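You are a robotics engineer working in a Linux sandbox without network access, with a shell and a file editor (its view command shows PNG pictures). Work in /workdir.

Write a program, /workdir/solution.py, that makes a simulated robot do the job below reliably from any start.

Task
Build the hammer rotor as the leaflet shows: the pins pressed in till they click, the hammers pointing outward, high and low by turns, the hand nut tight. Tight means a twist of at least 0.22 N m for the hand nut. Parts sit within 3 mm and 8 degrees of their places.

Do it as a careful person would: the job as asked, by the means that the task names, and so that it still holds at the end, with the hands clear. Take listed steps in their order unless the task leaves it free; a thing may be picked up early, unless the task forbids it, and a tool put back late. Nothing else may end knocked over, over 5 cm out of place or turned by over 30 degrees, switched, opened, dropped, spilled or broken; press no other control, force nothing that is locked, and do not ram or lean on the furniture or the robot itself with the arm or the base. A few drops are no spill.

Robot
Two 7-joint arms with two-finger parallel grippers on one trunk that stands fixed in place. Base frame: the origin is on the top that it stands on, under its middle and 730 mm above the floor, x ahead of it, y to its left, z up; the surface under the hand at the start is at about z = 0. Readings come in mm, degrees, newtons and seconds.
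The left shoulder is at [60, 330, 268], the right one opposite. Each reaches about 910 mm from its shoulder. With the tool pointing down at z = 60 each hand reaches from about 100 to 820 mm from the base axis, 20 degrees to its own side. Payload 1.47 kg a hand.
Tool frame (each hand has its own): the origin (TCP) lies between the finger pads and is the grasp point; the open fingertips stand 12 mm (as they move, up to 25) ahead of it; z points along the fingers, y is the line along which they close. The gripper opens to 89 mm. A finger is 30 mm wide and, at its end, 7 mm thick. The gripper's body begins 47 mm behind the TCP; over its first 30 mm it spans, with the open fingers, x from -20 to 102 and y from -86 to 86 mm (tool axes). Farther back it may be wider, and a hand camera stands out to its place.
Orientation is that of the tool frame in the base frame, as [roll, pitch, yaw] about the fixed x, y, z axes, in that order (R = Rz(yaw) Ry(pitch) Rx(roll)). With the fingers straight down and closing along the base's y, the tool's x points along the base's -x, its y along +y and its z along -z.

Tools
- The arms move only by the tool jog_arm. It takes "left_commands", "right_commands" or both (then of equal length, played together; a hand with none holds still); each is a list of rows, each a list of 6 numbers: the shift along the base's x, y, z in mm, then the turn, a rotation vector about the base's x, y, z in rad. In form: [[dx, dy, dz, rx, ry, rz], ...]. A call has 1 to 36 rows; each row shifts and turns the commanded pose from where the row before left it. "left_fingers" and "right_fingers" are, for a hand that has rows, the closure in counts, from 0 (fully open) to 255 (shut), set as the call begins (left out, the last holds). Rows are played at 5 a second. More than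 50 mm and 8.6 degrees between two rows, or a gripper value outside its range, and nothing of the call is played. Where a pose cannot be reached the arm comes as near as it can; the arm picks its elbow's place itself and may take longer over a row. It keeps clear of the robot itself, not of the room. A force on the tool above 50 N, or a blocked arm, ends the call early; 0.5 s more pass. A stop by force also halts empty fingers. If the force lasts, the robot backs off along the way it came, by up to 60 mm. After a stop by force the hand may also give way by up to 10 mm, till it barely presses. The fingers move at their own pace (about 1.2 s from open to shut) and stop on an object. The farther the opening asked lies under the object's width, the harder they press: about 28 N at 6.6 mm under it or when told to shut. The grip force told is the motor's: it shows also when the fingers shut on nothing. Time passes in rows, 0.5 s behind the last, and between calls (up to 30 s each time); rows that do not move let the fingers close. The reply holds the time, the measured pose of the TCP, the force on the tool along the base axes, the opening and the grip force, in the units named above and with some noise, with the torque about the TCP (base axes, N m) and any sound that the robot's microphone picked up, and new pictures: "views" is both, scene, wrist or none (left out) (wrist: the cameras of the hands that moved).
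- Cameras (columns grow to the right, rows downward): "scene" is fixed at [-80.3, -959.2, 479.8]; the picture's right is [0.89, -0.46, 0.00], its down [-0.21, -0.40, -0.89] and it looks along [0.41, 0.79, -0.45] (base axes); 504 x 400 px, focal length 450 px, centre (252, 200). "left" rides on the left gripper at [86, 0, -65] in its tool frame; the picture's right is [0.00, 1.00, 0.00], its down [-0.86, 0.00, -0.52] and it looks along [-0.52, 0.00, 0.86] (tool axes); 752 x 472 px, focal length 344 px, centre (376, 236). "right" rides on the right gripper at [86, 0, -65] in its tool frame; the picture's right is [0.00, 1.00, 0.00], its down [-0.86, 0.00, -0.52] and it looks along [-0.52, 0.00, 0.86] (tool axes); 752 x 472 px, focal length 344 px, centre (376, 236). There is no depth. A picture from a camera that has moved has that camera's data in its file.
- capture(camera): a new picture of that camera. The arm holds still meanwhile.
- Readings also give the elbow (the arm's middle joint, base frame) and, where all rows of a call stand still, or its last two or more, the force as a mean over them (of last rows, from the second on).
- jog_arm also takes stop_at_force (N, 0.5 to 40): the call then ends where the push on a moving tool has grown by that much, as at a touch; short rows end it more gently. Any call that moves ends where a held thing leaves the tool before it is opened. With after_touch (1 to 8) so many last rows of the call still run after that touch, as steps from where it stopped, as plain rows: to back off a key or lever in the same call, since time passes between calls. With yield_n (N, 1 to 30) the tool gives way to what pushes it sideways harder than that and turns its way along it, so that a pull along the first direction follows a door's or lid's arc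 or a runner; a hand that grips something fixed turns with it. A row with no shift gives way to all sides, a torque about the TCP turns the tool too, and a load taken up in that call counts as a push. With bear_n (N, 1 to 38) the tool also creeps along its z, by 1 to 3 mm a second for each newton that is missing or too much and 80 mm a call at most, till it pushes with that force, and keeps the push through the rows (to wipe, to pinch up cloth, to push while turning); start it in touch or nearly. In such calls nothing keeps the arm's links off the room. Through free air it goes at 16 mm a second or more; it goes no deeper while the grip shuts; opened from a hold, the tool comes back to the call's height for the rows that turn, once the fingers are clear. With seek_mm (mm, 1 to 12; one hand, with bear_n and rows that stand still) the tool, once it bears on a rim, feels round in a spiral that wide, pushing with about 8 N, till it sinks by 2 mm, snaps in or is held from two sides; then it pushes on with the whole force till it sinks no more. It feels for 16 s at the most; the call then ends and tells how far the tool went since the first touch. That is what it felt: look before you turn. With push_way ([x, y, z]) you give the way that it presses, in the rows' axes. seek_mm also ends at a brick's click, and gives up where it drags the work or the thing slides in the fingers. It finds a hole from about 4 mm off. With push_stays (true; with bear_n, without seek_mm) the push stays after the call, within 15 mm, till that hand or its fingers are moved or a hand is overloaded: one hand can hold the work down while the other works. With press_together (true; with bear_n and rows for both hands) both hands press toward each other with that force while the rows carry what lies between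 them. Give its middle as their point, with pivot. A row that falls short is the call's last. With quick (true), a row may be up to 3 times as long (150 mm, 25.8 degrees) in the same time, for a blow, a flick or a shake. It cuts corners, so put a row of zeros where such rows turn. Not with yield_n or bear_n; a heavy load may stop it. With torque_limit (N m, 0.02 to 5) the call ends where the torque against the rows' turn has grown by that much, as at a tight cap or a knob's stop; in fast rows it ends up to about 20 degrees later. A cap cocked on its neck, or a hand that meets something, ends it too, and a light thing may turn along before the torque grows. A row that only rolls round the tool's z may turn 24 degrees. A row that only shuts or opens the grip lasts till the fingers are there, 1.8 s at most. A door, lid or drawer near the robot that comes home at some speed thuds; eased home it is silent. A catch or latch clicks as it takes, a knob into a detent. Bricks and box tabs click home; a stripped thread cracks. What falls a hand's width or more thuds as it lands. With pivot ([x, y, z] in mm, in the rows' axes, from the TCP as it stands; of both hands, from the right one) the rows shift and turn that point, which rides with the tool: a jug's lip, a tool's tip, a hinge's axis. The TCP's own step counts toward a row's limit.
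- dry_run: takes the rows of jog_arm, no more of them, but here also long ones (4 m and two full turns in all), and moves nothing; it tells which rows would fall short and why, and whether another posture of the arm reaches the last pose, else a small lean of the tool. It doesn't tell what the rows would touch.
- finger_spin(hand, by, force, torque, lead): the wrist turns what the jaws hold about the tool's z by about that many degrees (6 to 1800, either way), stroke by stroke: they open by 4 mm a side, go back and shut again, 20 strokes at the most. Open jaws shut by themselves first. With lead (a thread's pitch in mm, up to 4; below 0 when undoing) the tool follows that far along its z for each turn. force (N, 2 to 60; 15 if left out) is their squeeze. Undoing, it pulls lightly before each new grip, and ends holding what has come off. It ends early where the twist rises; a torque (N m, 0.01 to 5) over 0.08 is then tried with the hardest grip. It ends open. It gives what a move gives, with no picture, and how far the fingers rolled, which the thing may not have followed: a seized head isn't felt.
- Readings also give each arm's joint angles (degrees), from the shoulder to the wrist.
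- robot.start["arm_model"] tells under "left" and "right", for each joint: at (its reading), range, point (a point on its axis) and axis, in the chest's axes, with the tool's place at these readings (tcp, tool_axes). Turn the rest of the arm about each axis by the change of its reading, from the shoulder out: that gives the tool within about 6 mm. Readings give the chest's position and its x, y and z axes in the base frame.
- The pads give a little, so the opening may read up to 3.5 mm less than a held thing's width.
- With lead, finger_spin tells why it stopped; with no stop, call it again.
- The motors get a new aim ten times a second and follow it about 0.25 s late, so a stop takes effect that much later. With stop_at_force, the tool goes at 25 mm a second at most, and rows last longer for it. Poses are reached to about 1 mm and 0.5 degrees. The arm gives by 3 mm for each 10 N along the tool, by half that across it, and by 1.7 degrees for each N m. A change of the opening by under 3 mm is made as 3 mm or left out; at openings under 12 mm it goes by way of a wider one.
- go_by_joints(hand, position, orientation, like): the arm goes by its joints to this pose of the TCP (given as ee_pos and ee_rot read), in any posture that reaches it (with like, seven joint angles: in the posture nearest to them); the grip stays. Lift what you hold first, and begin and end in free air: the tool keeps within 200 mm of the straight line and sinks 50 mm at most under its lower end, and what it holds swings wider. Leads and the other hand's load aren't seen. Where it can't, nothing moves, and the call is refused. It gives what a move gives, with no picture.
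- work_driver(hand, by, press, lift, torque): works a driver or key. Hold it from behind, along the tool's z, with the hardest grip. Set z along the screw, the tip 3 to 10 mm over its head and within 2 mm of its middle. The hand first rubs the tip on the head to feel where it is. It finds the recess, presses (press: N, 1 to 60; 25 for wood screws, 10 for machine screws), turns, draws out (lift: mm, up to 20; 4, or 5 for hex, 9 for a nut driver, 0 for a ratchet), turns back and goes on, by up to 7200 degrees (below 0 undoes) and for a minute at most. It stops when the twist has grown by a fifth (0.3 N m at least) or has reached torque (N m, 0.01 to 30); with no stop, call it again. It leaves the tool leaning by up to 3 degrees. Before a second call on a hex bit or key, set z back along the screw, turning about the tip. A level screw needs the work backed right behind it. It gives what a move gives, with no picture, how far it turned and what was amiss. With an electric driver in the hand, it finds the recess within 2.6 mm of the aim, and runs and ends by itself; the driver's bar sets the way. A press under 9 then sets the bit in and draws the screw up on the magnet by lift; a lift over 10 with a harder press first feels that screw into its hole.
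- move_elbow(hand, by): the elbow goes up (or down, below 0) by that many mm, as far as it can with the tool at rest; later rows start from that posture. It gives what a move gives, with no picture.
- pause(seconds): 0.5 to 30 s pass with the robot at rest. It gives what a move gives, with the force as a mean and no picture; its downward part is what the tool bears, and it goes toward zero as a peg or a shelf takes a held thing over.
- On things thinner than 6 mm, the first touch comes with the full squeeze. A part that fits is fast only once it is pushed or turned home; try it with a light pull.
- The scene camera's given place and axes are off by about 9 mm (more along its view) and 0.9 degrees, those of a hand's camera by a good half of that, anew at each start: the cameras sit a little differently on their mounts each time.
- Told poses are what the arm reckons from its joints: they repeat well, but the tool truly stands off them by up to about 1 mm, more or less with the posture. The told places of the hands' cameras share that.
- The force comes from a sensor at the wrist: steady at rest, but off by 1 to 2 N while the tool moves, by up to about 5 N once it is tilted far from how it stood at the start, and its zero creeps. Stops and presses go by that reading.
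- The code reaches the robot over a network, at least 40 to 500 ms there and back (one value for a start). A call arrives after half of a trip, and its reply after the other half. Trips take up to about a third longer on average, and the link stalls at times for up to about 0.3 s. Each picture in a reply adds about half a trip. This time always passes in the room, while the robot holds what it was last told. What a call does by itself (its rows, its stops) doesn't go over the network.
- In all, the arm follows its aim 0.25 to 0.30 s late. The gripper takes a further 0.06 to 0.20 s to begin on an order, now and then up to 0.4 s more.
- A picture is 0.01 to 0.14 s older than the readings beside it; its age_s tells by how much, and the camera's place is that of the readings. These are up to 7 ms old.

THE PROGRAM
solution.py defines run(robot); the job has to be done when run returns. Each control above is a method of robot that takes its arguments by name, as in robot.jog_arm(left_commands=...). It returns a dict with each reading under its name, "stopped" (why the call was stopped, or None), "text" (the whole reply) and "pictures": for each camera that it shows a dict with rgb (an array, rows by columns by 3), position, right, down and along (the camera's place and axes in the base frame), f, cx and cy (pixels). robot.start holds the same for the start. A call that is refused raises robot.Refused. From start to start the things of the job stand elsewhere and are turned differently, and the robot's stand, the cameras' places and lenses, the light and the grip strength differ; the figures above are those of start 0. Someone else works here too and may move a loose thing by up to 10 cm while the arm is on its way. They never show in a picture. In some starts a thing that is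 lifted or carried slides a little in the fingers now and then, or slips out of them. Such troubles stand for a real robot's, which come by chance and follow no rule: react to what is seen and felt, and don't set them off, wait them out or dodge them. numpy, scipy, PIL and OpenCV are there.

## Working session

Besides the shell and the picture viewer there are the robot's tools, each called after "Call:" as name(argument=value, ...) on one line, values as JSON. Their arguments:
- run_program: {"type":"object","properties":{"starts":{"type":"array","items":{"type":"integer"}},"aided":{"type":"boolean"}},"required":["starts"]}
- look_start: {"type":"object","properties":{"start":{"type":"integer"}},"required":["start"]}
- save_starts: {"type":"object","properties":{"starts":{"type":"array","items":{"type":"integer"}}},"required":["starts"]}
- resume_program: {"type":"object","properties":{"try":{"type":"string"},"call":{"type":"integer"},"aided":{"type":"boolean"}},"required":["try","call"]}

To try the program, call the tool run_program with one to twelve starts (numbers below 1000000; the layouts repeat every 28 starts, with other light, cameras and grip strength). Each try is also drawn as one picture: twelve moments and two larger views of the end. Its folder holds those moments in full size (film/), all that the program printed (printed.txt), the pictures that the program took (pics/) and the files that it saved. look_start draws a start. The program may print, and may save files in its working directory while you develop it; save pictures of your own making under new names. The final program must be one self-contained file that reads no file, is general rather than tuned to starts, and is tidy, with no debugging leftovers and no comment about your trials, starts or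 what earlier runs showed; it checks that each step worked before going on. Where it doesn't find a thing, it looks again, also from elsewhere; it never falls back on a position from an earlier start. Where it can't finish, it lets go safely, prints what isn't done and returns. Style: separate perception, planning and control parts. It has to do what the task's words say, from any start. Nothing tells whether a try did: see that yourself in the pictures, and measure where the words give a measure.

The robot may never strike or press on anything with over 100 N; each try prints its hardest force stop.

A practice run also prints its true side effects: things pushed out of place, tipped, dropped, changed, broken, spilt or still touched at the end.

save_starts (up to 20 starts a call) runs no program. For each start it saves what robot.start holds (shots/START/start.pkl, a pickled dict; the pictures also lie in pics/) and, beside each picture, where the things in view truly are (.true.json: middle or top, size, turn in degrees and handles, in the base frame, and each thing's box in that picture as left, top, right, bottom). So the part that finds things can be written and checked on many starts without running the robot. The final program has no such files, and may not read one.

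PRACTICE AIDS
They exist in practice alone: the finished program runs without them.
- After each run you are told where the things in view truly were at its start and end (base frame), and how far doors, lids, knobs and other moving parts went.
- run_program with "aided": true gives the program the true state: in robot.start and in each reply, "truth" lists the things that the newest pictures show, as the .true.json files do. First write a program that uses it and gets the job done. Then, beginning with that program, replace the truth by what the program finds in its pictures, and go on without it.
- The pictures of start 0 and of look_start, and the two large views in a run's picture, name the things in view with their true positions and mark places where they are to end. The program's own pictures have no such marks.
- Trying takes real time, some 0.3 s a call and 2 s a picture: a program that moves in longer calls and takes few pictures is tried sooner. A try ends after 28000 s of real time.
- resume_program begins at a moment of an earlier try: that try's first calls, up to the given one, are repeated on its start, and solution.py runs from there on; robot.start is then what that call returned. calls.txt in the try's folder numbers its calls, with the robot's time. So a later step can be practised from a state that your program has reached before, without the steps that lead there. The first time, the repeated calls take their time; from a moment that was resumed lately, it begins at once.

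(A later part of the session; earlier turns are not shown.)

```bash
cd /workdir && cat src/30_planning.py
```

```text
# ======================================================================================
# Planning: what stands where, the order of work, reach, grasps and routes
# ======================================================================================

PIN_FOOT = 6.0
NUT_TRAVEL = 9.0
NUT_PITCH = 1.5

# What parts lie on, and the fingertips may come close to; widened, since heights are known better than places.
FLOORS = {shape: Shape("floor", [solid.widened(2) for solid in shape.solids]) for shape in (BOARD, RAILS, PEDESTAL)}


@dataclass(eq=False)
class Seat:
    """A place on the rotor for one part, in the hub's frame."""
    shape: Shape
    pose: Pose
    label: str


def leaflet_steps():
    """The seats of each step of the leaflet; hammers lie high and low by turns."""
    def on_pin(k, shape, foot, label, outward=0.0):
        x, y, _ = (PIN_CIRCLE + outward) * level(90 * k)
        return Seat(shape, upright(x, y, foot - shape.bottom, 90 * k), f"{label} {k + 1}")

    steps = [[], [], [], []]
    for k in range(4):
        lower, upper = (SHORT, LONG) if k % 2 else (LONG, SHORT)
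        shelf = FLANGE_TOP + 2 * lower.top
        steps[0].append(on_pin(k, PIN, PIN_FOOT, "pin"))
        steps[1].append(on_pin(k, lower, FLANGE_TOP, "lower spacer"))
        steps[2].append(on_pin(k, HAMMER, shelf, "hammer", HAMMER_HOLE))
        steps[3].append(on_pin(k, upper, shelf + 2 * HAMMER.top, "upper spacer"))
    foot = BOSS_TOP
    for shape in (DISC, WASHER, NUT):
        steps.append([Seat(shape, upright(0, 0, foot - shape.bottom), shape.name)])
        foot += 2 * shape.top
    return [sorted(step, key=lambda seat: seat.pose.p[2]) for step in steps]


def swung(seat, angle, sag=0.0):
    """Pose of a hammer that has swung about its pin, and sagged over the rim of its spacer."""
    return (seat.pose @ upright(-HAMMER_HOLE, 0, 0, angle) @ Pose(np.array([8.0, 0, -4]), about_y(sag))
            @ upright(HAMMER_HOLE - 8, 0, 4))


class World:
    """What is known to stand on the table."""

    def __init__(self, shoulders):
        self.body = [Thing(TRUNK, upright(0, 0, 0))] + [Thing(ARM_FOOT, upright(x, y, 0)) for x, y, _ in shoulders]
        self.fixtures = list(self.body)
        self.parts = []
        self.mounted = {}
        self.rotor = None
        self.survey = None

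    def things(self, but=()):
        return [thing for thing in (*self.fixtures, *self.parts, self.rotor) if thing and thing not in but]

    def floors(self):
        return [Thing(FLOORS[thing.shape], thing.pose) for thing in self.fixtures if thing.shape in FLOORS]

    def obstacles(self, but=()):
        return [thing for thing in self.things(but) if thing.shape not in FLOORS]

    def loose(self, shape):
        return [part for part in self.parts if part.shape is shape]

    def floor_gap(self, thing):
        return min(thing.surface()[:, 2].min(), gap(thing, self.floors()))

    def missing(self, shape):
        return PART_COUNTS[shape] - len(self.loose(shape)) - sum(seat.shape is shape for seat in self.mounted)

    def rotor_shape(self, but=None):
        return Group("rotor", [Thing(HUB, upright(0, 0, 0))]
                     + [Thing(seat.shape, pose) for seat, pose in self.mounted.items() if seat is not but])

    def mount(self, seat, pose):
        self.mounted[seat] = pose
        self.rotor.shape = self.rotor_shape()


class Kinematics:
    """Model of one arm, for postures with the elbow up."""

    def __init__(self, model, chest):
        self.zero, self.limits = np.radians(model["at"]), np.array(model["range"], float)
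        self.points, self.axes = chest.out(model["point"]), np.array([unit(chest.R @ axis) for axis in model["axis"]])
        self.tool = chest @ Pose(np.array(model["tcp"]), np.array(model["tool_axes"]).T)
        self.shoulder = self.points[0]

    def chain(self, angles):
        """The tool's pose and each joint's place and axis at joint angles in rad."""
        link, points, axes = upright(0, 0, 0), [], []
        for point, axis, angle in zip(self.points, self.axes, angles - self.zero):
            points.append(link.out(point))
            axes.append(link.R @ axis)
            R = turn(axis * angle)
            link = link @ Pose(point - R @ point, R)
        return link @ self.tool, np.array(points), np.array(axes)

    def bearing(self, point):
        return heading(point - self.shoulder)

    def radius(self, point):
        return length((point - self.shoulder)[:2])

    def solve(self, tool):
        """Joint angles for a tool pose, and whether they reach it."""
        side, bearing = np.sign(self.axes[0, 2]), self.bearing(tool.out([0, 0, -240]))
        angles = np.radians([side * bearing, -5, 0, 120, 0, 65, side * wrap(bearing - tool.yaw)])
        for _ in range(25):
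            pose, points, axes = self.chain(angles)
            miss = np.concatenate([(tool.p - pose.p) / 300, cv2.Rodrigues(tool.R @ pose.R.T)[0].ravel()])
            if np.abs(miss).max() < 2e-3:
                break
            slopes = np.vstack([np.cross(axes, pose.p - points).T / 300, axes.T]) * [1, 1, 0, 1, 1, 1, 1]
            step = slopes.T @ np.linalg.solve(slopes @ slopes.T + 1e-3 * np.eye(6), miss)
            angles += step * min(1.0, 0.5 / np.abs(step).max())
        angles = np.degrees(angles)
        angles[6] = wrap(angles[6])
        return angles, np.abs(miss).max() < 2e-3

    def posture(self, tool, fixtures=()):
        """Joint angles for a tool pose, or None if they come near a limit or the forearm near a fixture."""
        angles, reached = self.solve(tool)
        margins = np.array([10, 5, 0, 2, 10, 10, 14])
        if (not reached or angles[3] < 33 or abs(angles[4]) > 100 or angles[5] < 12
                or np.any(angles < self.limits[:, 0] + margins) or np.any(angles > self.limits[:, 1] - margins)):
            return None
        points = self.chain(np.radians(angles))[1]
        links = np.vstack([np.linspace(points[3], points[4], 8), tool.out([[0, 0, -250], [0, 0, -200]])])
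        clear = [links[:, 2].min()] + [thing.distance(links).min() for thing in fixtures if thing.shape is LEAFLET]
        return angles if min(clear) > 85 else None

    def roll_between(self, start, goal):
        """Swing of the tool's axis, and the roll about it that keeps the last joint off its ends."""
        lean = swing(start.R[:, 2], goal.R[:, 2])
        roll = heading(((turn(lean) @ start.R).T @ goal.R)[:, 0])
        change = self.solve(goal)[0] - self.solve(start)[0]
        wanted = np.sign(self.axes[6] @ self.tool.R[:, 2]) * (change[6] - change[0])
        return lean, wanted + wrap(roll - wanted)


def line(start, goal, step=40.0):
    """Poses on the straight way from start to goal, one for each row."""
    twist = np.concatenate([goal.p - start.p, rotvec_of(goal.R @ start.R.T)])
    count = max(1, math.ceil(length(twist[:3]) / step), math.ceil(length(twist[3:]) / 0.1))
    return [start.twisted(twist * k / count) for k in range(1, count + 1)]


def sweep(kinematics, start, goal, round_shoulder):
    """Poses from start to goal, straight or on an arc round the shoulder, rolling the way the wrist allows."""
    lean, roll = kinematics.roll_between(start, goal)
    ends = np.array([[kinematics.radius(pose.p), kinematics.bearing(pose.p), pose.p[2]] for pose in (start, goal)])
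    way = length(goal.p - start.p) + round_shoulder * 0.3 * ends[:, 0].max() * math.radians(np.ptp(ends[:, 1]))
    count = max(1, math.ceil(way / 42), math.ceil(math.hypot(roll, math.degrees(length(lean))) / 8.2))
    poses = []
    for share in np.arange(1, count + 1) / count:
        radius, bearing, z = ends[0] + share * (ends[1] - ends[0])
        place = (np.append((kinematics.shoulder + radius * level(bearing))[:2], z) if round_shoulder
                 else start.p + share * (goal.p - start.p))
        poses.append(Pose(place, turn(lean * share) @ start.R @ about_z(roll * share)))
    return poses


def hand_shape(opening, load=None):
    gripper = gripper_shape(round(opening))
    return Group("hand", [Thing(gripper, upright(0, 0, 0)), load]) if load else gripper


def overhead(hand, tool):
    """The height of the TCP at which the hand and its load pass over every loose thing, wherever it stands."""
    return SHAFT_TOP + 14 - (hand.surface @ tool.R[2]).min()


def route(world, kinematics, start, goal, hand):
    """A free way for a hand shape: up as far as needed, across, and down. None if there is none."""
    things = world.things()
    room = min(12.0, *(gap(Thing(hand, pose), things) - 1 for pose in (start, goal)))
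    low = max(overhead(hand, pose) for pose in (start, goal))
    for height, round_shoulder in itertools.product([low] + [z for z in (210, 270, 330, 380) if z > low], (False, True)):
        first, last = (pose.at_height(max(pose.p[2], height)) for pose in (start, goal))
        across = sweep(kinematics, first, last, round_shoulder)
        poses = (line(start, first) if height > start.p[2] + 1 else []) + across
        poses += line(last, goal, 25)
        fine = (pose for a, b in zip([start] + poses, poses) for pose in line(a, b, 22))
        if (all(gap(Thing(hand, pose), things, 15) >= room for pose in fine)
                and all(kinematics.posture(pose, world.fixtures) is not None for pose in across[::-2])):
            return poses
    return None


def side_up(shape, pose):
    """The same resting pose with the part's z upward, where both its faces are alike."""
    flip = pose.R[2, 2] < 0 and shape not in (DISC, NUT)
    return Pose(pose.p, pose.R @ about_x(180)) if flip else pose


# Width of each part between the pads, and how far below its top the fingertips reach.
GRIPS = {PIN: (10, 28), LONG: (19.5, 17), SHORT: (19.5, 8), HAMMER: (22, 6.5),
         DISC: (35.5, 12), WASHER: (34, 4), NUT: (40, 11)}
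FLOOR_ROOM = 1.2
HOVER = 70.0


@dataclass(eq=False)
class Grasp:
    """A tool pose on a part; inhand is the part's pose in the tool frame."""
    tool: Pose
    inhand: Pose
    width: float
    cost: float = 0.0
    opening: float = 0.0

    @property
    def hover(self):
        return self.tool @ upright(0, 0, -HOVER)


def straight_grasps(part):
    """Grasps from the part's upper face, from which it can go straight onto the rotor."""
    shape, pose = part.shape, side_up(part.shape, part.pose)
    if pose.R[2, 2] < math.cos(math.radians(50)):
        return
    width, depth = GRIPS[shape]
    if shape is HAMMER:
        choices = [(pose @ upright(0, 0, 0, end), -9, lean, yaw)
                   for end in (0, 180) for lean in (0, 13, 24) for yaw in (0, 180)]
    elif pose.tilt > 12:
        uphill = pose @ upright(0, 0, 0, heading(pose.R[2]))
        choices = [(uphill, shift, 0, yaw) for shift in (0, 4, 7) for yaw in (0, 180)]
    else:
        choices = [(pose, 0, 0, yaw) for yaw in range(0, 360, 15)]
    for (frame, shift, lean, yaw), lift in itertools.product(choices, (0, 1.3)):
        tips = Pose(np.array([shift, 0, shape.top - depth + lift]), about_y(lean) @ about_z(yaw) @ FINGERS_DOWN)
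        tool = frame @ tips @ upright(0, 0, -fingertip(width))
        yield Grasp(tool, tool.inverse() @ frame, width, 3 * lift + lean / 3)


def closing_lines(shape, pose):
    """Yields the level lines along which a part can be pinched: direction, width and points of contact."""
    axis, solid = pose.R[:, 2], shape.solids[0]
    if shape is HAMMER:
        for k in range(3):
            if abs(pose.R[2, k]) < 0.3:
                spans = [[0] if j == k else np.linspace(-1, 1, 7) * min(solid.high[j], 8) for j in range(3)]
                yield from ((side * pose.R[:, k], 2 * solid.high[k], list(itertools.product(*spans))) for side in (1, -1))
        return
    spine = np.linspace(solid.z0, solid.z1, 15)[:, None] * UP
    if pose.tilt < 5:
        yield from ((level(yaw), GRIPS[shape][0], spine) for yaw in range(0, 360, 15))
        return
    yield from ((side * unit(np.cross(axis, UP)), GRIPS[shape][0], spine) for side in (1, -1))
    if pose.tilt > 80:
        yield from ((side * level(heading(axis)), 2 * shape.top, circle(0.7 * solid.radius, 16)[0]) for side in (1, -1))


def leaning_grasps(world, part):
    """Grasps with the tool leaning about the line of closing, as deep as the floor allows."""
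    shape, pose = part.shape, side_up(part.shape, part.pose)
    floors = [thing for thing in world.floors() if thing.distance(pose.p) < 70]
    for closing, width, contacts in closing_lines(shape, pose):
        contacts, tip = pose.out(contacts), fingertip(width)
        sideways = unit(np.cross(closing, UP))
        plumb = np.column_stack([-sideways, closing, np.cross(closing, sideways)])
        tips = np.array(list(itertools.product(np.linspace(-PAD_HALF_WIDTH, PAD_HALF_WIDTH, 13),
                                               np.array([-1, 1]) * (width / 2 + 5), [tip, tip - 6])))
        for lean, shift in itertools.product(range(-50, 51, 5), (-22, 0, 22) if shape is PIN else range(-12, 13, 3)):
            R = plumb @ about_y(lean)
            tool = Pose(contacts.mean(0) + shift * sideways - tip * R[:, 2], R)
            sinks = np.arange(8, -12, -0.5) if shape is not DISC else np.array([5.5 - 15.5 * abs(R[2, 0])])
            trials = tool.out(tips) - sinks[:, None, None] * UP
            room = np.min([trials[..., 2]] + [floor.distance(trials) for floor in floors], axis=(0, 2))
            tool = tool.raised(-sinks[np.argmax(room > FLOOR_ROOM)])
            x, _, z = tool.into(contacts).T
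            held = np.clip(np.minimum(PAD_HALF_WIDTH - np.abs(x), tip - z) / 3, 0, 1).mean() * (2.5 if shape is PIN else 1)
            if held > 0.3 and room.max() > FLOOR_ROOM:
                yield Grasp(tool, tool.inverse() @ pose, width, 25 * (1 - min(held, 0.8)) + (lean / 20) ** 2)


def fit_fingers(world, part, grasp):
    """The grasp with the opening that leaves most room, and dearer if that is little; None if too little."""
    if world.floor_gap(Thing(hand_shape(grasp.width), grasp.tool)) < FLOOR_ROOM - 0.5:
        return None
    obstacles, options = world.obstacles([part]), []
    for play in (8.0, 4.0):
        hand = hand_shape(min(grasp.width + 2 * play, WIDEST))
        room = min(gap(Thing(hand, grasp.tool @ upright(0, 0, -back)), obstacles, 12) for back in (0, 25, HOVER))
        room *= world.floor_gap(Thing(hand, grasp.tool)) > FLOOR_ROOM - 0.5
        options.append((min(room, 1.5 * play), play))
        if room > 6:
            break
    room, play = max(options)
    return replace(grasp, cost=grasp.cost + 12 - room, opening=min(grasp.width + 2 * play, WIDEST)) if room > 2 else None


def with_room(world, part, options):
    """Yields the (cost, hand, grasp, ...) options that the fingers fit, cheapest first, without their cost."""
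    fitted = []
    for cost, hand, grasp, *rest in sorted(options, key=lambda option: option[0]) + [(math.inf, None, None)]:
        fitted.sort(key=lambda option: option[0])
        while fitted and fitted[0][0] <= cost:
            yield fitted.pop(0)[1:]
        if grasp and (roomy := fit_fingers(world, part, grasp)):
            fitted.append((cost + roomy.cost - grasp.cost, hand, roomy, *rest))


def entry_height(seat):
    """How far above its seat a part first meets the rotor."""
    tip = {PIN: FLANGE_TOP, DISC: SHAFT_TOP, WASHER: SHAFT_TOP, NUT: SHAFT_TOP}.get(seat.shape, PIN_FOOT + 2 * PIN.top)
    return tip - (seat.pose.p[2] + seat.shape.bottom)


def tool_at_seat(world, seat, spin, inhand):
    return world.rotor.pose @ seat.pose @ upright(0, 0, 0, spin) @ inhand.inverse()


def over_seat(tool, seat):
    """The tool pose from which the seat is looked at, with the part above the top of the rotor."""
    return tool.raised(SHAFT_TOP + 16 - (seat.pose.p[2] + seat.shape.bottom))


def choose_spin(world, kinematics, seat, inhand, wrist):
    """The turn of a held part about its axis that suits the hand best at the seat; None if none does."""
    hand, options = hand_shape(GRIPS[seat.shape][0] + 10), []
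    for spin in range(0, 360, {HAMMER: 360, DISC: 90}.get(seat.shape, 10)):
        tool = tool_at_seat(world, seat, spin, inhand)
        if (angles := kinematics.posture(tool, world.fixtures)) is not None:
            outward = world.rotor.pose.R @ (seat.pose.p * [1, 1, 0]) / PIN_CIRCLE
            cost = abs(angles[6] - wrist) / 100 + max(abs(angles[6]) - 125, 0) / 8 - 2 * outward @ tool.R[:, 0]
            options.append((cost, spin, tool))
    best = (math.inf, None)
    for cost, spin, tool in sorted(options, key=lambda option: option[0]):
        if cost >= best[0]:
            break
        room = gap(Thing(hand, tool.raised(3)), world.obstacles(), 4)
        cost += 4 - room
        if room > 2 and cost < best[0] and kinematics.posture(over_seat(tool, seat), world.fixtures) is not None:
            best = (cost, spin)
    return best[1]


def reachable(world, kinematics, grasp):
    """Joint angles at the grasp if the arm can also come in and lift off; else None."""
    angles = kinematics.posture(grasp.tool, world.fixtures)
    ways = (grasp.hover, grasp.tool.raised(40))
    if angles is None or any(kinematics.posture(pose, world.fixtures) is None for pose in ways):
        return None
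    return angles


def plan_fetch(world, hands, part, seat):
    """Yields (hand, grasp), best first, with which the part can be taken straight to its seat."""
    options = []
    for hand, grasp in itertools.product(hands, straight_grasps(part)):
        if (angles := hand.kinematics.posture(grasp.tool, world.fixtures)) is not None:
            reach = max(hand.kinematics.radius(thing.pose.p) for thing in (part, world.rotor))
            strain = abs(angles[6]) / 90 + max(abs(angles[6]) - 110, 0) / 5 + max(reach - 500, 0) / 15 + 3 * hand.parked
            options.append((grasp.cost + strain, hand, grasp, angles[6]))
    refused = dict.fromkeys(hands, 0)
    for hand, grasp, wrist in with_room(world, part, options):
        if refused[hand] < 6 and reachable(world, hand.kinematics, grasp) is not None:
            if choose_spin(world, hand.kinematics, seat, grasp.inhand, wrist) is not None:
                yield hand, grasp
            else:
                refused[hand] += 1


# How far from upright a part may be let go and still come to rest on its face.
TIPPING = {SHORT: 40, HAMMER: 25, WASHER: 40, NUT: 30, DISC: 5, LONG: 0, PIN: 0}


def best_release(shape, inhand, width):
    """How to set a held part down: cost, the tool's lean, the part's height, and whether it ends upright."""
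    fingers, options = finger_shape(width).surface, []
    exact = math.degrees(math.atan2(inhand.R[0, 2], -inhand.R[2, 2]))
    for lean in (*range(-55, 56, 5), wrap(exact, 180)):
        R = FINGERS_DOWN @ about_y(lean)
        pose = side_up(shape, Pose(np.zeros(3), R @ inhand.R))
        stands = pose.R[2, 2] > 0 and pose.tilt < TIPPING[shape] + 1.5
        if abs(lean) <= 56 and (stands or pose.tilt > 86):
            foot = -pose.out(shape.surface)[:, 2].min()
            fall = max(0.0, 0.8 - ((fingers - inhand.p) @ R[2]).min() - foot)
            if fall < (3.0 if TIPPING[shape] or not stands else 0.8):
                options.append((2 * fall + pose.tilt / 10 * stands + (lean / 25) ** 2, lean, foot + fall, stands))
    return min(options, key=lambda option: option[0] + 100 * (not option[3]), default=None)


def free_spots(world, kinematics, shape, near, but=()):
    """Places with room to set a part down and to take it up again, the handiest first."""
    if shape is PIN:
        for rack in (thing for thing in world.fixtures if thing.shape is SOCKETS):
            for point in rack.pose.out([(x, y, BOARD_TOP) for x, y in SOCKET_PLACES]):
                if all(part.distance(point + 20 * UP) > 8 for part in world.parts if part not in but):
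                    yield point
        return
    points = np.append(kinematics.shoulder[:2], 0) + grid(560, 20)
    points = points[(points[:, 0] > 190) & (np.linalg.norm(points[:, :2] - kinematics.shoulder[:2], axis=1) > 270)]
    room = np.full(len(points), 90.0)
    for thing in world.things(but):
        if thing.shape is BOARD:
            beyond = (np.abs(thing.pose.into(points)[:, :2]) - BOARD.solids[0].high[:2]).max(1)
            points[beyond < 0, 2] = BOARD_TOP
            room = np.minimum(room, np.abs(beyond) + 15)
        else:
            room = np.minimum(room, thing.distance(points * [1, 1, 0] + 14 * UP) - 40 * (thing is world.rotor))
    cost = np.linalg.norm(points - near, axis=1) + 0.5 * np.linalg.norm(points - world.rotor.pose.p, axis=1) - 6 * room
    taken = []
    for k in np.argsort(cost):
        point = points[k]
        if (room[k] > shape.extent + 28 and all(length(point - other) > 45 for other in taken)
                and (point[2] > 0 or world.survey.is_bare(point, shape.extent + 15))):
            taken.append(point)
            yield point


def plan_set_down(world, kinematics, load, width, start, but=()):
    """Yields tool poses at which a held part rests on a free spot."""
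    if not (release := best_release(load.shape, load.pose, width)):
        return
    _, lean, height, stands = release
    hand, wrist = hand_shape(width + 16), kinematics.solve(start)[0][6]
    spots = free_spots(world, kinematics, load.shape if stands or load.shape is not PIN else HAMMER, start.p, but)
    for spot in itertools.islice(spots, 8):
        options = []
        for yaw in range(0, 360, 15):
            R = about_z(yaw) @ FINGERS_DOWN @ about_y(lean)
            tool = Pose(spot + height * UP - R @ load.pose.p, R)
            if (angles := kinematics.posture(tool, world.fixtures)) is not None:
                options.append((abs(angles[4]) / 20 + abs(angles[5] - 80) / 25 + abs(angles[6] - wrist) / 90
                                + max(abs(angles[6]) - 120, 0) / 10, tool))
        for _, tool in sorted(options, key=lambda option: option[0]):
            ways = (tool, tool.raised(40), tool @ upright(0, 0, -40))
            if (all(gap(Thing(hand, pose), world.obstacles(but), 10) > 6 for pose in ways)
                    and reachable(world, kinematics, Grasp(tool, load.pose, width)) is not None):
                yield tool


def plan_restage(world, hands, part):
    """Yields (hand, grasp), best first, with which the part can be set down better than it lies."""
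    options = []
    for grasp in leaning_grasps(world, part):
        if release := best_release(part.shape, grasp.inhand, grasp.width):
            for hand in hands:
                outward = level(hand.kinematics.bearing(part.pose.p))
                wrist = hand.kinematics.radius(grasp.tool.out([0, 0, -247]))
                strain = 6 * abs(np.cross(outward, grasp.tool.R[:, 2])[2]) + ((wrist - 450) / 150) ** 2
                if 170 < wrist < 725:
                    options.append((grasp.cost + release[0] + 100 * (not release[3]) + strain, hand, grasp))
    for _, hand, grasp in sorted(options, key=lambda option: option[0]):
        if reachable(world, hand.kinematics, grasp) is not None and (grasp := fit_fingers(world, part, grasp)):
            load = Thing(part.shape, grasp.inhand)
            if next(plan_set_down(world, hand.kinematics, load, grasp.width, grasp.tool, [part]), None):
                yield hand, grasp


def plan_swing(world, kinematics, seat):
    """Tool poses that take a hammer by its outer end and swing it outward; None if the arm cannot."""
    error = wrap(world.mounted[seat].yaw - seat.pose.yaw)
    for yaw in (180, 0):
        hold = Pose(np.array([20, 0, fingertip(GRIPS[HAMMER][0]) - 6]), about_z(yaw) @ FINGERS_DOWN)
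        arc = [world.rotor.pose @ swung(seat, angle) @ hold for angle in np.linspace(error, 0, int(abs(error) / 3) + 2)]
        others = world.things([world.rotor]) + [Thing(world.rotor_shape(but=seat), world.rotor.pose)]
        if all(kinematics.posture(tool, world.fixtures) is not None and gap(Thing(hand_shape(38), tool), others, 4) > 2
               for tool in arc):
            return arc
    return None


def plan_stroke(world, kinematics, nut):
    """The tool pose on the nut at which the longest free clockwise stroke begins, and that stroke's angle."""
    width, depth = GRIPS[NUT]
    place, middle = nut.p + (NUT.top - depth + fingertip(width)) * UP, kinematics.bearing(nut.p)
    tools = [Pose(place, about_z(middle - angle) @ FINGERS_DOWN) for angle in range(-160, 161, 10)]

    def is_free(tool):
        return (kinematics.posture(tool, world.fixtures) is not None
                and gap(Thing(hand_shape(width + 10), tool), world.things([world.rotor])) > 15)

    run = max((list(run) for free, run in itertools.groupby(tools, is_free) if free), key=len, default=tools[:1])
    return run[0], 10 * (len(run) - 1)


def plan_views(world, kinematics, point, distance, count, slant=30, skew=0):
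    """Up to count tool poses from which the hand camera sees a point, from sides as different as can be."""
    options, hand = [], hand_shape(WIDEST)
    for bearing in range(0, 360, 20):
        for extra, lean in ((0, 0), (0, 20), (15, 0), (20, -25)):
            camera = point + distance * about_z(bearing) @ about_y(slant + extra) @ UP
            R = about_z(bearing + 180 + skew) @ about_y(lean) @ FINGERS_DOWN
            tool = Pose(camera - R @ HAND_CAMERA, R)
            angles = kinematics.posture(tool, world.fixtures)
            if (angles is not None and abs(angles[6]) < 150 and gap(Thing(hand, tool), world.things(), 25) > 22
                    and not any(thing.hides([point + 10 * UP], camera)[0] for thing in world.fixtures)):
                options.append((bearing, angles[6], extra + abs(lean), tool))
                break
    chosen = []
    while options and len(chosen) < count:
        best = max(options, key=lambda option: min([abs(wrap(option[0] - other[0])) for other in chosen] + [110])
                   - option[2] - abs(option[1]) / 10)
        chosen.append(best)
        options.remove(best)
    return [option[3] for option in sorted(chosen, key=lambda option: option[1])]


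def survey_poses(kinematics, second_look):
    """Tool poses, high above everything, from which one hand sees its half of the table."""
    first = ((330, 590, 0, 22), (500, 520, 0, 22), (330, 330, 0, 22), (500, 260, 0, 22),
             (640, 190, 60, 0), (575, 135, 90, 22), (490, 60, 0, 22), (290, 90, 0, 22))
    second = ((280, 680, -20, 5), (440, 620, -40, 10), (580, 400, -70, 10), (390, 400, 0, 5),
              (430, 160, 80, 10), (540, 10, 130, 5), (330, 170, 10, 5), (270, 0, 30, 5))
    side = np.sign(kinematics.shoulder[1])
    for x, y, yaw, lean in second if second_look else first:
        R = about_z(180 + side * yaw) @ about_y(lean) @ FINGERS_DOWN
        yield Pose(np.array([x, side * y, 440.0]) - R @ HAND_CAMERA, R)


def rest_pose(kinematics):
    bearing = 55 * np.sign(kinematics.shoulder[1])
    return Pose(kinematics.shoulder + 330 * level(bearing), about_z(bearing + 180) @ FINGERS_DOWN).at_height(370)
```

```bash
cd /workdir && cat src/40_control.py
```

```text
# ======================================================================================
# Control: moving the hands, and the skills that work by touch
# ======================================================================================

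TIGHT = 0.22


class Mishap(Exception):
    """A step did not go as meant; it may be tried again."""


class Hand:
    """One arm with its gripper and camera. aim is the commanded pose, pose the measured one."""

    def __init__(self, robot, side):
        self.robot, self.side = robot, side
        chest = Pose(np.array(robot.start["chest position"]), np.array(robot.start["chest axes"]).T)
        self.kinematics = Kinematics(robot.start["arm_model"][side], chest)
        self.mount = Mount()
        self.load, self.load_width = None, 0.0
        self.parked = self.heard_click = False
        self.read(robot.start)
        self.aim = self.pose

    def read(self, reply):
        self.pose = Pose(np.array(reply[f"{self.side}_ee_pos"], float),
                         Rotation.from_euler("xyz", reply[f"{self.side}_ee_rot"], degrees=True).as_matrix())
        self.angles = np.array(reply[f"{self.side}_joint angles"])
        self.elbow = np.array(reply[f"{self.side}_elbow"])
        self.torque = np.array(reply[f"{self.side}_torque"])
        self.opening = reply[f"{self.side}_grip_width"]
        self.stopped = reply["stopped"]
        self.heard_click |= any(sound in reply["text"].partition("heard:")[2] for sound in ("snap", "click"))
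        if self.opening < 2:
            self.load = None

    def ask(self, control, **arguments):
        try:
            return getattr(self.robot, control)(**arguments)
        except self.robot.Refused as refusal:
            raise Mishap(f"the robot refused a move: {refusal}") from refusal

    def jog(self, rows, opening=None, **options):
        if opening is not None:
            options[f"{self.side}_fingers"] = round(255 * (1 - min(max(opening / WIDEST, 0), 1)))
        reply = self.ask("jog_arm", **{f"{self.side}_commands": rows}, **options)
        self.read(reply)
        return reply

    def rows(self, poses):
        return [[*map(float, b.p - a.p), *map(float, rotvec_of(b.R @ a.R.T))] for a, b in zip([self.aim] + poses, poses)]

    def play(self, poses, opening=None, **options):
        """Moves through the poses, one a row; returns whether it got to their end without a stop."""
        self.parked = False
        for first in range(0, len(poses), 36):
            batch = poses[first:first + 36]
            way = unit(batch[-1].p - self.aim.p)
            self.jog(self.rows(batch), opening, **options)
            self.aim = batch[-1]
            if self.stopped:
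                self.aim = self.aim.shifted(way * (way @ (self.pose.p - self.aim.p)))
            self.follow_reading(trust=1.0 if "bear_n" in options else 0.0 if self.stopped else 0.4)
            if self.stopped:
                return False
        return True

    def follow_reading(self, trust):
        """Draws the reckoned aim toward the measured pose, wholly where the arm fell short of it."""
        miss = np.concatenate([self.pose.p - self.aim.p, rotvec_of(self.pose.R @ self.aim.R.T)])
        short = length(miss[:3]) > (1.8 if trust else 3) or length(miss[3:]) > 0.03
        self.aim = self.aim.twisted(miss * (1.0 if short else trust))

    def can_play(self, poses, onward=()):
        """Asks the robot whether the arm can follow the poses, and go on to the onward ones."""
        sparse = poses[::-max(3, len(poses) // 30 + 1)][::-1] + list(onward)
        return "fall short" not in self.ask("dry_run", **{f"{self.side}_commands": self.rows(sparse)})["text"]

    def move(self, goal, step=25.0, **options):
        return self.play(line(self.aim, goal, step), **options)

    def feel_to(self, goal, force, speed=20.0):
        """Moves until the push has grown by that force; returns whether it touched something."""
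        return not self.move(goal, max(speed / 5, length(goal.p - self.aim.p) / 35), stop_at_force=force)

    def above(self, tool):
        return self.pose.p[2] - tool.p[2]

    def set_opening(self, opening):
        self.jog([[0.0] * 6], opening)

    def look(self):
        reply = self.jog([[0.0] * 6], views="wrist")
        return View(reply["pictures"][self.side], self.mount, self.pose, self.opening)

    def held(self):
        """The load in the base frame, as a list of one thing or none."""
        return [Thing(self.load.shape, self.pose @ self.load.pose)] if self.load else []

    def go_by_joints(self, goal):
        """Goes to a pose in free air, and into the posture that the plans assume."""
        self.read(self.ask("go_by_joints", hand=self.side, position=goal.p.tolist(),
                           orientation=Rotation.from_matrix(goal.R).as_euler("xyz", degrees=True).tolist(),
                           like=self.kinematics.solve(goal)[0].tolist()))
        self.aim = goal
        self.follow_reading(0.3)


class Crew:
    """Both hands. One works at a time, on planned routes, while the other rests out of its way."""

    def __init__(self, robot):
        self.hands = [Hand(robot, side) for side in ("right", "left")]
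        self.world = World([hand.kinematics.shoulder for hand in self.hands])

    def nearest_first(self, point):
        return sorted(self.hands, key=lambda hand: hand.kinematics.radius(point) + 80 * hand.parked)

    def unwind(self, hand):
        """Lifts the hand over everything and brings its arm into the resting posture."""
        rest = rest_pose(hand.kinematics)
        hand.move(hand.aim.at_height(rest.p[2]))
        hand.go_by_joints(rest)
        hand.parked = True

    def playable_route(self, hand, goal, opening, onward):
        shape = hand_shape(hand.opening if opening is None else opening, hand.load)
        poses = route(self.world, hand.kinematics, hand.aim, goal, shape)
        return poses if poses and hand.can_play(poses, onward) else None

    def travel(self, hand, goal, opening=None, onward=()):
        """Takes the hand to the goal; False if there is no way there, or on to the onward poses."""
        poses = self.playable_route(hand, goal, opening, onward)
        if not hand.parked and not hand.load and (poses is None or hand.elbow[2] < 300):
            self.unwind(hand)
            poses = self.playable_route(hand, goal, opening, onward)
        if poses and (not hand.play(poses, opening) or length(hand.pose.p - goal.p) > 5):
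            raise Mishap(f"the {hand.side} arm did not arrive: {hand.stopped or 'it fell short'}")
        return bool(poses)

    def park(self, hand):
        if not hand.parked and not self.travel(hand, rest_pose(hand.kinematics)):
            raise Mishap(f"the {hand.side} arm has no way to its resting place")
        hand.parked = True

    def go(self, hand, goal, opening=None, onward=()):
        """Like travel, once the other arm is out of the way."""
        for other in self.hands:
            if other is not hand:
                self.park(other)
        return self.travel(hand, goal, opening, onward)

    def look_from(self, hand, poses):
        """A view from each of the poses that the arm can get to."""
        return [hand.look() for pose in poses if self.go(hand, pose, None if hand.load else 0)]


def grip(hand, tool, width):
    """Feels its way to a tool pose and closes on a thing of that width."""
    opening = hand.opening
    if hand.feel_to(tool, 6):
        if length(hand.pose.p - tool.p) > 2.5:
            raise Mishap("the fingers met something on their way in")
        hand.move(hand.aim.raised(FLOOR_ROOM))
    hand.set_opening(0)
    if not width - 3.5 < (found := hand.opening) < width + 2:
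        hand.set_opening(opening)
        raise Mishap(f"the fingers closed to {found:.0f} mm instead of {width:.0f} mm")


def release(hand, back):
    """Opens the fingers a little and draws them back along the tool by so far."""
    hand.load = None
    hand.set_opening(max(hand.opening, hand.load_width) + 10)
    hand.move(hand.aim @ upright(0, 0, -back), 15)


def lower_onto(hand, tool, entry, enough):
    """Lowers the load past an entry so far above the tool pose; returns whether it came near enough."""
    if hand.feel_to(tool.raised(entry + 5), 6, 25) and hand.above(tool) > entry + 8:
        return False
    for force in (7, 11):
        if hand.load and hand.above(tool) > min(enough, 2.5):
            hand.feel_to(tool.raised(-6), force, 12)
    if hand.load and hand.above(tool) > max(enough, entry - 4):
        hand.play([hand.aim] * 2, bear_n=8, seek_mm=4, push_way=[0, 0, -1])
        if hand.load and enough < hand.above(tool) < entry:
            hand.feel_to(hand.aim.at_height(tool.p[2] - 6), 9, 12)
    return hand.above(tool) < enough


def press_pin(hand, top):
    """Presses on a pin with the shut fingertips until it clicks; top is where its upper end belongs."""
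    tool = Pose(top + fingertip(0) * UP, about_z(hand.aim.yaw + 180) @ FINGERS_DOWN)
    hand.move(tool.raised(14))
    hand.set_opening(0)
    for force in (22, 32, 39):
        hand.feel_to(tool.raised(-22), force, 6)
        if hand.heard_click:
            break
    home = hand.heard_click or abs(hand.above(tool)) < 0.8
    hand.move(tool.raised(40))
    return home


def screwed(tool, angle):
    """The tool pose after a clockwise turn that follows the nut's thread."""
    return tool @ upright(0, 0, NUT_PITCH * angle / 360, angle)


def turn_tight(hand, tool):
    """Turns a nut that has begun to resist on in small steps; returns the twist that it withstood."""
    twists, held = [], 0.0
    for angle in range(3, 31, 3):
        poses = [screwed(tool, step).at_height(hand.aim.p[2]) for step in (angle - 1.5, angle, angle, angle)]
        hand.play(poses, bear_n=4)
        twists.append(hand.torque[2])
        if len(twists) >= 3 and (held := max(held, np.median(twists[-3:]))) > 1.4 * TIGHT:
            break
    return held


def screw_down(hand, tool, stroke, travel):
    """Runs the gripped nut down by up to so far, stroke by stroke; returns the twist that it withstood."""
    width, turned, twist = GRIPS[NUT][0], 0.0, 0.0
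    angles = np.linspace(0, stroke - 30, math.ceil((stroke - 30) / 22) + 1)
    while True:
        wrist = hand.angles[6]
        ran_free = hand.play([hand.aim] + [screwed(tool, angle) for angle in angles], 0, torque_limit=0.09)
        angle = angles[-1]
        if not ran_free:
            rolled = abs(hand.angles[6] - wrist)
            angle = rolled + wrap(tool.yaw - hand.pose.yaw - rolled)
            twist = turn_tight(hand, screwed(tool, angle))
        hand.set_opening(width + 9)
        twist -= hand.torque[2] * (not ran_free)
        turned += angle + 30 * (not ran_free)
        if twist > 1.1 * TIGHT or turned > 360 * travel / NUT_PITCH:
            return twist
        angle += wrap(tool.yaw - hand.aim.yaw - angle)
        tool = tool.raised(-NUT_PITCH * angle / 360)
        if not hand.play([tool @ upright(0, 0, 0, back) for back in np.linspace(angle, 0, math.ceil(abs(angle) / 22) + 1)]):
            raise Mishap(f"the hand was stopped at the nut: {hand.stopped}")
```

```bash
cd /workdir && cat src/50_job.py
```

```text
# ======================================================================================
# The job: looking round, and building the rotor step by step
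# ======================================================================================

TABLE = ((0, -800), (960, 800))
ATTEMPTS = 5


class Lookout:
    """Keeps the world up to date by taking the hand cameras to where they see it."""

    def __init__(self, crew):
        self.crew, self.world = crew, crew.world

    def survey(self, second_look=False):
        return [view for hand in sorted(self.crew.hands, key=lambda hand: hand.parked)
                for view in self.crew.look_from(hand, survey_poses(hand.kinematics, second_look))]

    def look_round(self, hand, point, distance=300, count=3, skew=0):
        return self.crew.look_from(hand, plan_views(self.world, hand.kinematics, point, distance, count, skew=skew))

    def calibrate(self, hand):
        """Finds the true mount of a hand camera from views of the bare hub."""
        rotor = self.world.rotor
        for _ in range(3):
            point = rotor.pose.p + 40 * UP
            views = self.look_round(hand, point, 350, 2, 25) + self.look_round(hand, point, 225, 3, -25)
            if len(views) >= 3 and (pose := calibrate(views, rotor.pose)):
                rotor.pose = pose
                return
            rotor.pose = find_hub(views[-2:]) or rotor.pose
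        raise Mishap(f"the {hand.side} camera does not see the hub well")

    def get_bearings(self):
        world = self.world
        for hand in self.crew.hands:
            self.crew.unwind(hand)
        views = self.survey()
        if not (hub := find_hub(views) or find_hub(self.survey(second_look=True))):
            raise Mishap("the rotor hub is not to be seen")
        world.rotor = Thing(world.rotor_shape(), hub)
        world.fixtures = world.body + find_leaflet(Survey(views, *TABLE))
        for hand in sorted(self.crew.hands, key=lambda hand: hand.parked):
            self.calibrate(hand)
        self.take_stock(views if length(world.rotor.pose.p - hub.p) < 30 else self.survey())

    def take_stock(self, views):
        """Finds everything in the views, and looks again from elsewhere if something is missing."""
        self.read_table(views)
        if any(map(self.world.missing, PART_COUNTS)):
            self.read_table(views + self.survey(second_look=True))

    def read_table(self, views):
        world = self.world
        world.survey = survey = Survey(views, *TABLE)
        world.fixtures = world.body + find_boards(survey) + find_leaflet(survey)
        if (fit := find_rotor(survey, world.rotor)).quality > SEEN:
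            world.rotor.pose = fit.pose
        world.parts = []
        for thorough, shape in itertools.product((False, True), PART_COUNTS):
            if wanted := world.missing(shape):
                world.parts += find_parts(survey, shape, world.fixtures, world.parts + [world.rotor], wanted, thorough)

    def rotor_is_there(self, views, blockers=()):
        """Corrects the rotor's pose from the views; False if they do not show it about there."""
        fit = track(views, self.world.rotor, blockers)
        if fit.quality > SEEN and fit.points > 100:
            self.world.rotor.pose = fit.pose
            return True
        return False

    def look_for_rotor(self, hand):
        """Finds the rotor from several sides; returns those views."""
        rotor = self.world.rotor
        views = self.look_round(hand, rotor.pose.p + 40 * UP, 310)
        fit = find_rotor(Survey(views, rotor.pose.p[:2] - 200, rotor.pose.p[:2] + 200), rotor) if views else Fit(rotor.pose)
        if fit.quality < SEEN:
            raise Mishap("the rotor is not where it was")
        rotor.pose = fit.pose
        return views

    def is_seated(self, views, seat):
        """Whether the views show a part on that seat; if so, it counts as part of the rotor from now on."""
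        fit = find_seated(views, self.world, seat)
        off = fit.pose.p - (swung(seat, wrap(fit.pose.yaw - seat.pose.yaw), 4) if seat.shape is HAMMER else seat.pose).p
        if fit.quality < SEEN or length(off[:2]) > 3 or not -3 < off[2] < 3.5 + NUT_TRAVEL * (seat.shape is NUT):
            return False
        self.world.mount(seat, {HAMMER: fit.pose, NUT: seat.pose.raised(off[2])}.get(seat.shape, seat.pose))
        return True

    def check_seat(self, hand, seat):
        """Makes sure, from where the hand is or else from all round, that a part sits on its seat."""
        views = [hand.look()]
        if not (self.rotor_is_there(views, [Thing(seat.shape, self.world.rotor.pose @ seat.pose)])
                and self.is_seated(views, seat)):
            views = self.look_for_rotor(hand)
            if not self.is_seated(views, seat):
                raise Mishap("it is not to be seen on its seat")
        self.watch_hammers(views)

    def watch_hammers(self, views):
        for seat in [seat for seat in self.world.mounted if seat.shape is HAMMER]:
            fit = find_seated(views, self.world, seat)
            if fit.quality > 0.45 and fit.points > 40:
                self.world.mount(seat, fit.pose)


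class Job:
    def __init__(self, robot):
        self.crew = Crew(robot)
        self.hands, self.world = self.crew.hands, self.crew.world
        self.lookout = Lookout(self.crew)
        self.seats = [seat for step in leaflet_steps() for seat in step]
        self.clicked = set()
        self.tight = False

    def take(self, hand, part, grasp):
        """Picks up a part from over it; False if it has moved, so that the grasp must be planned anew."""
        fit = track([hand.look()], part, self.world.things([part]))
        if fit.quality < SEEN:
            raise Mishap(f"the {part.shape.name} is not where it was")
        tool, part.pose = fit.pose @ part.pose.inverse() @ grasp.tool, fit.pose
        if length(tool.p - grasp.tool.p) > 3.5:
            return False
        grip(hand, tool, grasp.width)
        self.world.parts.remove(part)
        place = hand.pose.into((tool @ grasp.inhand).p) * [1, 0, 1]
        hand.load, hand.load_width = Thing(part.shape, Pose(place, grasp.inhand.R)), grasp.width
        if not hand.move(hand.aim.raised(30), 8) or not hand.load:
            raise Mishap(f"the {part.shape.name} did not come up in the fingers")
        return True

    def set_down(self, hand):
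        """Puts the load on a free spot, upright if the grasp allows it."""
        load = hand.load
        for tool in itertools.islice(plan_set_down(self.world, hand.kinematics, load, hand.load_width, hand.aim), 12):
            if self.crew.go(hand, tool.raised(30), onward=[tool]):
                if load.shape is PIN and (tool @ load.pose).tilt < 45:
                    lower_onto(hand, tool, SOCKETS.top - BOARD_TOP, 6)
                else:
                    hand.feel_to(tool.raised(-4), 4, 12)
                release(hand, 40)
                pose = side_up(load.shape, tool @ load.pose)
                if pose.R[2, 2] > 0.7:
                    pose = upright(*pose.p[:2], support_height(pose.p, self.world.fixtures) - load.shape.bottom, pose.yaw)
                self.world.parts.append(Thing(load.shape, pose))
                return
        raise Mishap(f"there is no room to set the {load.shape.name} down")

    def go_to_part(self, seat):
        """Takes a hand over the handiest part for a seat; returns hand, part, grasp, and whether it suits the seat."""
        world = self.world
        parts = sorted(world.loose(seat.shape), key=lambda part: part.pose.tilt + length(part.pose.p - world.rotor.pose.p) / 100)
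        for suits, part in itertools.product((True, False), parts):
            plans = plan_fetch(world, self.hands, part, seat) if suits else plan_restage(world, self.hands, part)
            for hand, grasp in itertools.islice(plans, 8):
                if self.crew.go(hand, grasp.hover, grasp.opening, [grasp.tool, grasp.tool.raised(30)]):
                    return hand, part, grasp, suits
        raise Mishap(f"no {seat.shape.name} {'can be reached' if parts else 'is to be seen'}")

    def fetch(self, seat):
        """Returns a hand that holds a part for the seat; a part that lies badly is first set down better."""
        for _ in range(6):
            hand, part, grasp, suits = self.go_to_part(seat)
            if self.take(hand, part, grasp):
                if suits:
                    return hand
                self.set_down(hand)
        raise Mishap(f"no {seat.shape.name} could be taken the right way up")

    def line_up(self, hand, seat):
        """Brings the load over its seat, as the camera sees both; returns the tool pose that seats it."""
        world = self.world
        for _ in range(4):
            load = hand.load
            spin = load and choose_spin(world, hand.kinematics, seat, load.pose, hand.angles[6])
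            planned = spin is not None and tool_at_seat(world, seat, spin, load.pose)
            if not planned or not self.crew.go(hand, over_seat(planned, seat), onward=[planned]):
                raise Mishap("the hand cannot bring it to its seat")
            view = hand.look()
            fit = find_load(view, load, [world.rotor])
            if not hand.load or fit.quality < SEEN:
                raise Mishap("it does not lie in the fingers as it did")
            load.pose = fit.pose
            if not self.lookout.rotor_is_there([view], hand.held()):
                self.lookout.look_for_rotor(hand)
            elif length(((tool := tool_at_seat(world, seat, spin, load.pose)).p - planned.p)[:2]) < 3:
                return tool
        raise Mishap("the part and its seat do not stay in line")

    def put_on(self, hand, seat):
        """Lowers the load onto its seat and lets go of it there."""
        rest, enough = {NUT: (NUT_TRAVEL, 1.6), PIN: (2, 4)}.get(seat.shape, (0, 6))
        for _ in range(3):
            tool = self.line_up(hand, seat)
            hand.heard_click = False
            if lower_onto(hand, tool.raised(rest), entry_height(seat) - rest, enough) or not hand.load:
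                break
            hand.feel_to(hand.aim.at_height(over_seat(tool, seat).p[2]), 12, 25)
        else:
            raise Mishap("it does not go onto its seat")
        if hand.load and seat.shape is PIN and not hand.heard_click:
            hand.feel_to(hand.aim.raised(-12), 14, 6)
        if hand.load and seat.shape is NUT:
            self.start_thread(hand)
        release(hand, max(140 - hand.pose.p[2], 35))
        if hand.heard_click:
            self.clicked.add(seat)

    def start_thread(self, hand):
        """Turns the held nut about the shaft as far as the wrist allows, so that its thread catches."""
        hub, poses = self.world.rotor.pose, []
        for angle in range(8, 200, 8):
            pose = hub @ upright(0, 0, -NUT_PITCH * angle / 360, -angle) @ hub.inverse() @ hand.aim
            if (hand.kinematics.posture(pose, self.world.fixtures) is None
                    or gap(Thing(hand_shape(hand.opening + 10), pose), self.world.fixtures) < 15):
                break
            poses.append(pose)
        hand.play(poses, torque_limit=0.15)

    def fill(self, seat):
        if seat not in self.world.mounted:
            hand = self.fetch(seat)
            self.put_on(hand, seat)
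            self.lookout.check_seat(hand, seat)
        if seat.shape is PIN and seat not in self.clicked:
            self.press_home(seat)
        self.point_hammers()

    def press_home(self, seat):
        top = self.world.rotor.pose.out(seat.pose.p + PIN.top * UP)
        for hand in sorted(self.hands, key=lambda hand: hand.parked):
            tool = Pose(top + 64 * UP, about_z(hand.aim.yaw + 180) @ FINGERS_DOWN)
            hand.heard_click = False
            if (length(hand.pose.p - tool.p) < 10 or self.crew.go(hand, tool)) and press_pin(hand, top):
                self.clicked.add(seat)
                return
        raise Mishap("it does not click home")

    def point_hammers(self):
        """Swings each hammer that has turned on its pin outward again."""
        for seat in [seat for seat in self.world.mounted if seat.shape is HAMMER]:
            for attempt in itertools.count():
                if abs(wrap(self.world.mounted[seat].yaw - seat.pose.yaw)) < (5 if attempt < 3 else 7.5):
                    break
                if attempt == 3:
                    raise Mishap(f"{seat.label} does not point outward")
                self.swing_hammer(seat)

    def swing_hammer(self, seat):
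        for hand in self.crew.nearest_first(self.world.rotor.pose.p):
            arc = plan_swing(self.world, hand.kinematics, seat)
            if arc and self.crew.go(hand, arc[0].at_height(150), 38, arc[::len(arc) - 1]):
                if not hand.feel_to(arc[0], 5, 25):
                    hand.set_opening(GRIPS[HAMMER][0] + 2.5)
                    hand.play(arc[1:], stop_at_force=10)
                    hand.set_opening(38)
                hand.move(hand.aim.at_height(150))
                self.lookout.check_seat(hand, seat)
                return

    def tighten(self, seat):
        """Screws the nut down until it withstands the twist, and looks whether it lies on the washer."""
        world = self.world
        for hand in self.crew.nearest_first(world.rotor.pose.p):
            tool, stroke = plan_stroke(world, hand.kinematics, world.rotor.pose @ world.mounted[seat])
            onward = [screwed(tool, angle) for angle in np.linspace(0, stroke, 4)]
            if stroke >= 70 and self.crew.go(hand, tool.raised(35), GRIPS[NUT][0] + 14, onward):
                break
        else:
            raise Mishap("no hand can turn it")
        before = world.rotor.pose
        if not self.lookout.rotor_is_there([hand.look()]):
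            raise Mishap("the rotor is not where it was")
        tool = tool.shifted(world.rotor.pose.p - before.p)
        grip(hand, tool, GRIPS[NUT][0])
        twist = screw_down(hand, tool, stroke, world.mounted[seat].p[2] - seat.pose.p[2] + 3)
        hand.move(hand.aim.raised(35))
        world.mount(seat, seat.pose)
        views = self.lookout.look_for_rotor(hand)
        self.lookout.watch_hammers(views)
        if not self.lookout.is_seated(views, seat) or world.mounted[seat].p[2] > seat.pose.p[2] + 2.5:
            raise Mishap("it does not lie on the washer")
        if twist < TIGHT:
            raise Mishap(f"it withstood only {twist:.2f} N m")
        self.tight = True
        print(f"The hand nut withstood {twist:.2f} N m.")

    def finish(self, seat):
        if not self.tight:
            self.tighten(seat)
        self.point_hammers()

    def recover(self):
        """Frees the hands and looks at everything afresh, closely where the trouble was."""
        hand = min(self.hands, key=lambda hand: hand.parked)
        place = hand.pose.at_height(20).p
        if hand.load:
            self.set_down(hand)
        if all(hand.mount.known for hand in self.hands):
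            self.lookout.take_stock(self.lookout.look_round(hand, place) + self.lookout.survey())

    def persist(self, label, step, *arguments):
        """Does a step, and after a mishap tries it again from a fresh look at things."""
        for attempt in range(ATTEMPTS):
            try:
                if attempt:
                    self.recover()
                return step(*arguments)
            except Mishap as mishap:
                print(f"{label}: {mishap}")
        raise Mishap(f"Gave up at: {label}")

    def build(self):
        self.persist("first look", self.lookout.get_bearings)
        for seat in self.seats:
            self.persist(seat.label, self.fill, seat)
        self.persist("tightening the hand nut", self.finish, self.seats[-1])

    def clear_hands(self):
        """Lets go of anything held where it cannot fall, and takes the arms out of the way."""
        for hand in self.hands:
            with suppress(Mishap):
                if hand.load:
                    self.set_down(hand)
            with suppress(Mishap):
                if hand.load:
                    hand.feel_to(hand.aim.at_height(0), 4, 25)
                    release(hand, 40)
                self.crew.park(hand)

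    def undone(self):
        return ([f"{seat.label} is not on the rotor" for seat in self.seats if seat not in self.world.mounted]
                + [f"{seat.label} has not clicked" for seat in self.world.mounted
                   if seat.shape is PIN and seat not in self.clicked]
                + ["the hand nut is not tight"] * (not self.tight))


def run(robot):
    job = Job(robot)
    try:
        job.build()
        print("The rotor is built.")
    except Mishap as mishap:
        print(mishap, *job.undone(), sep="\nNot done: ")
    finally:
        job.clear_hands()
```

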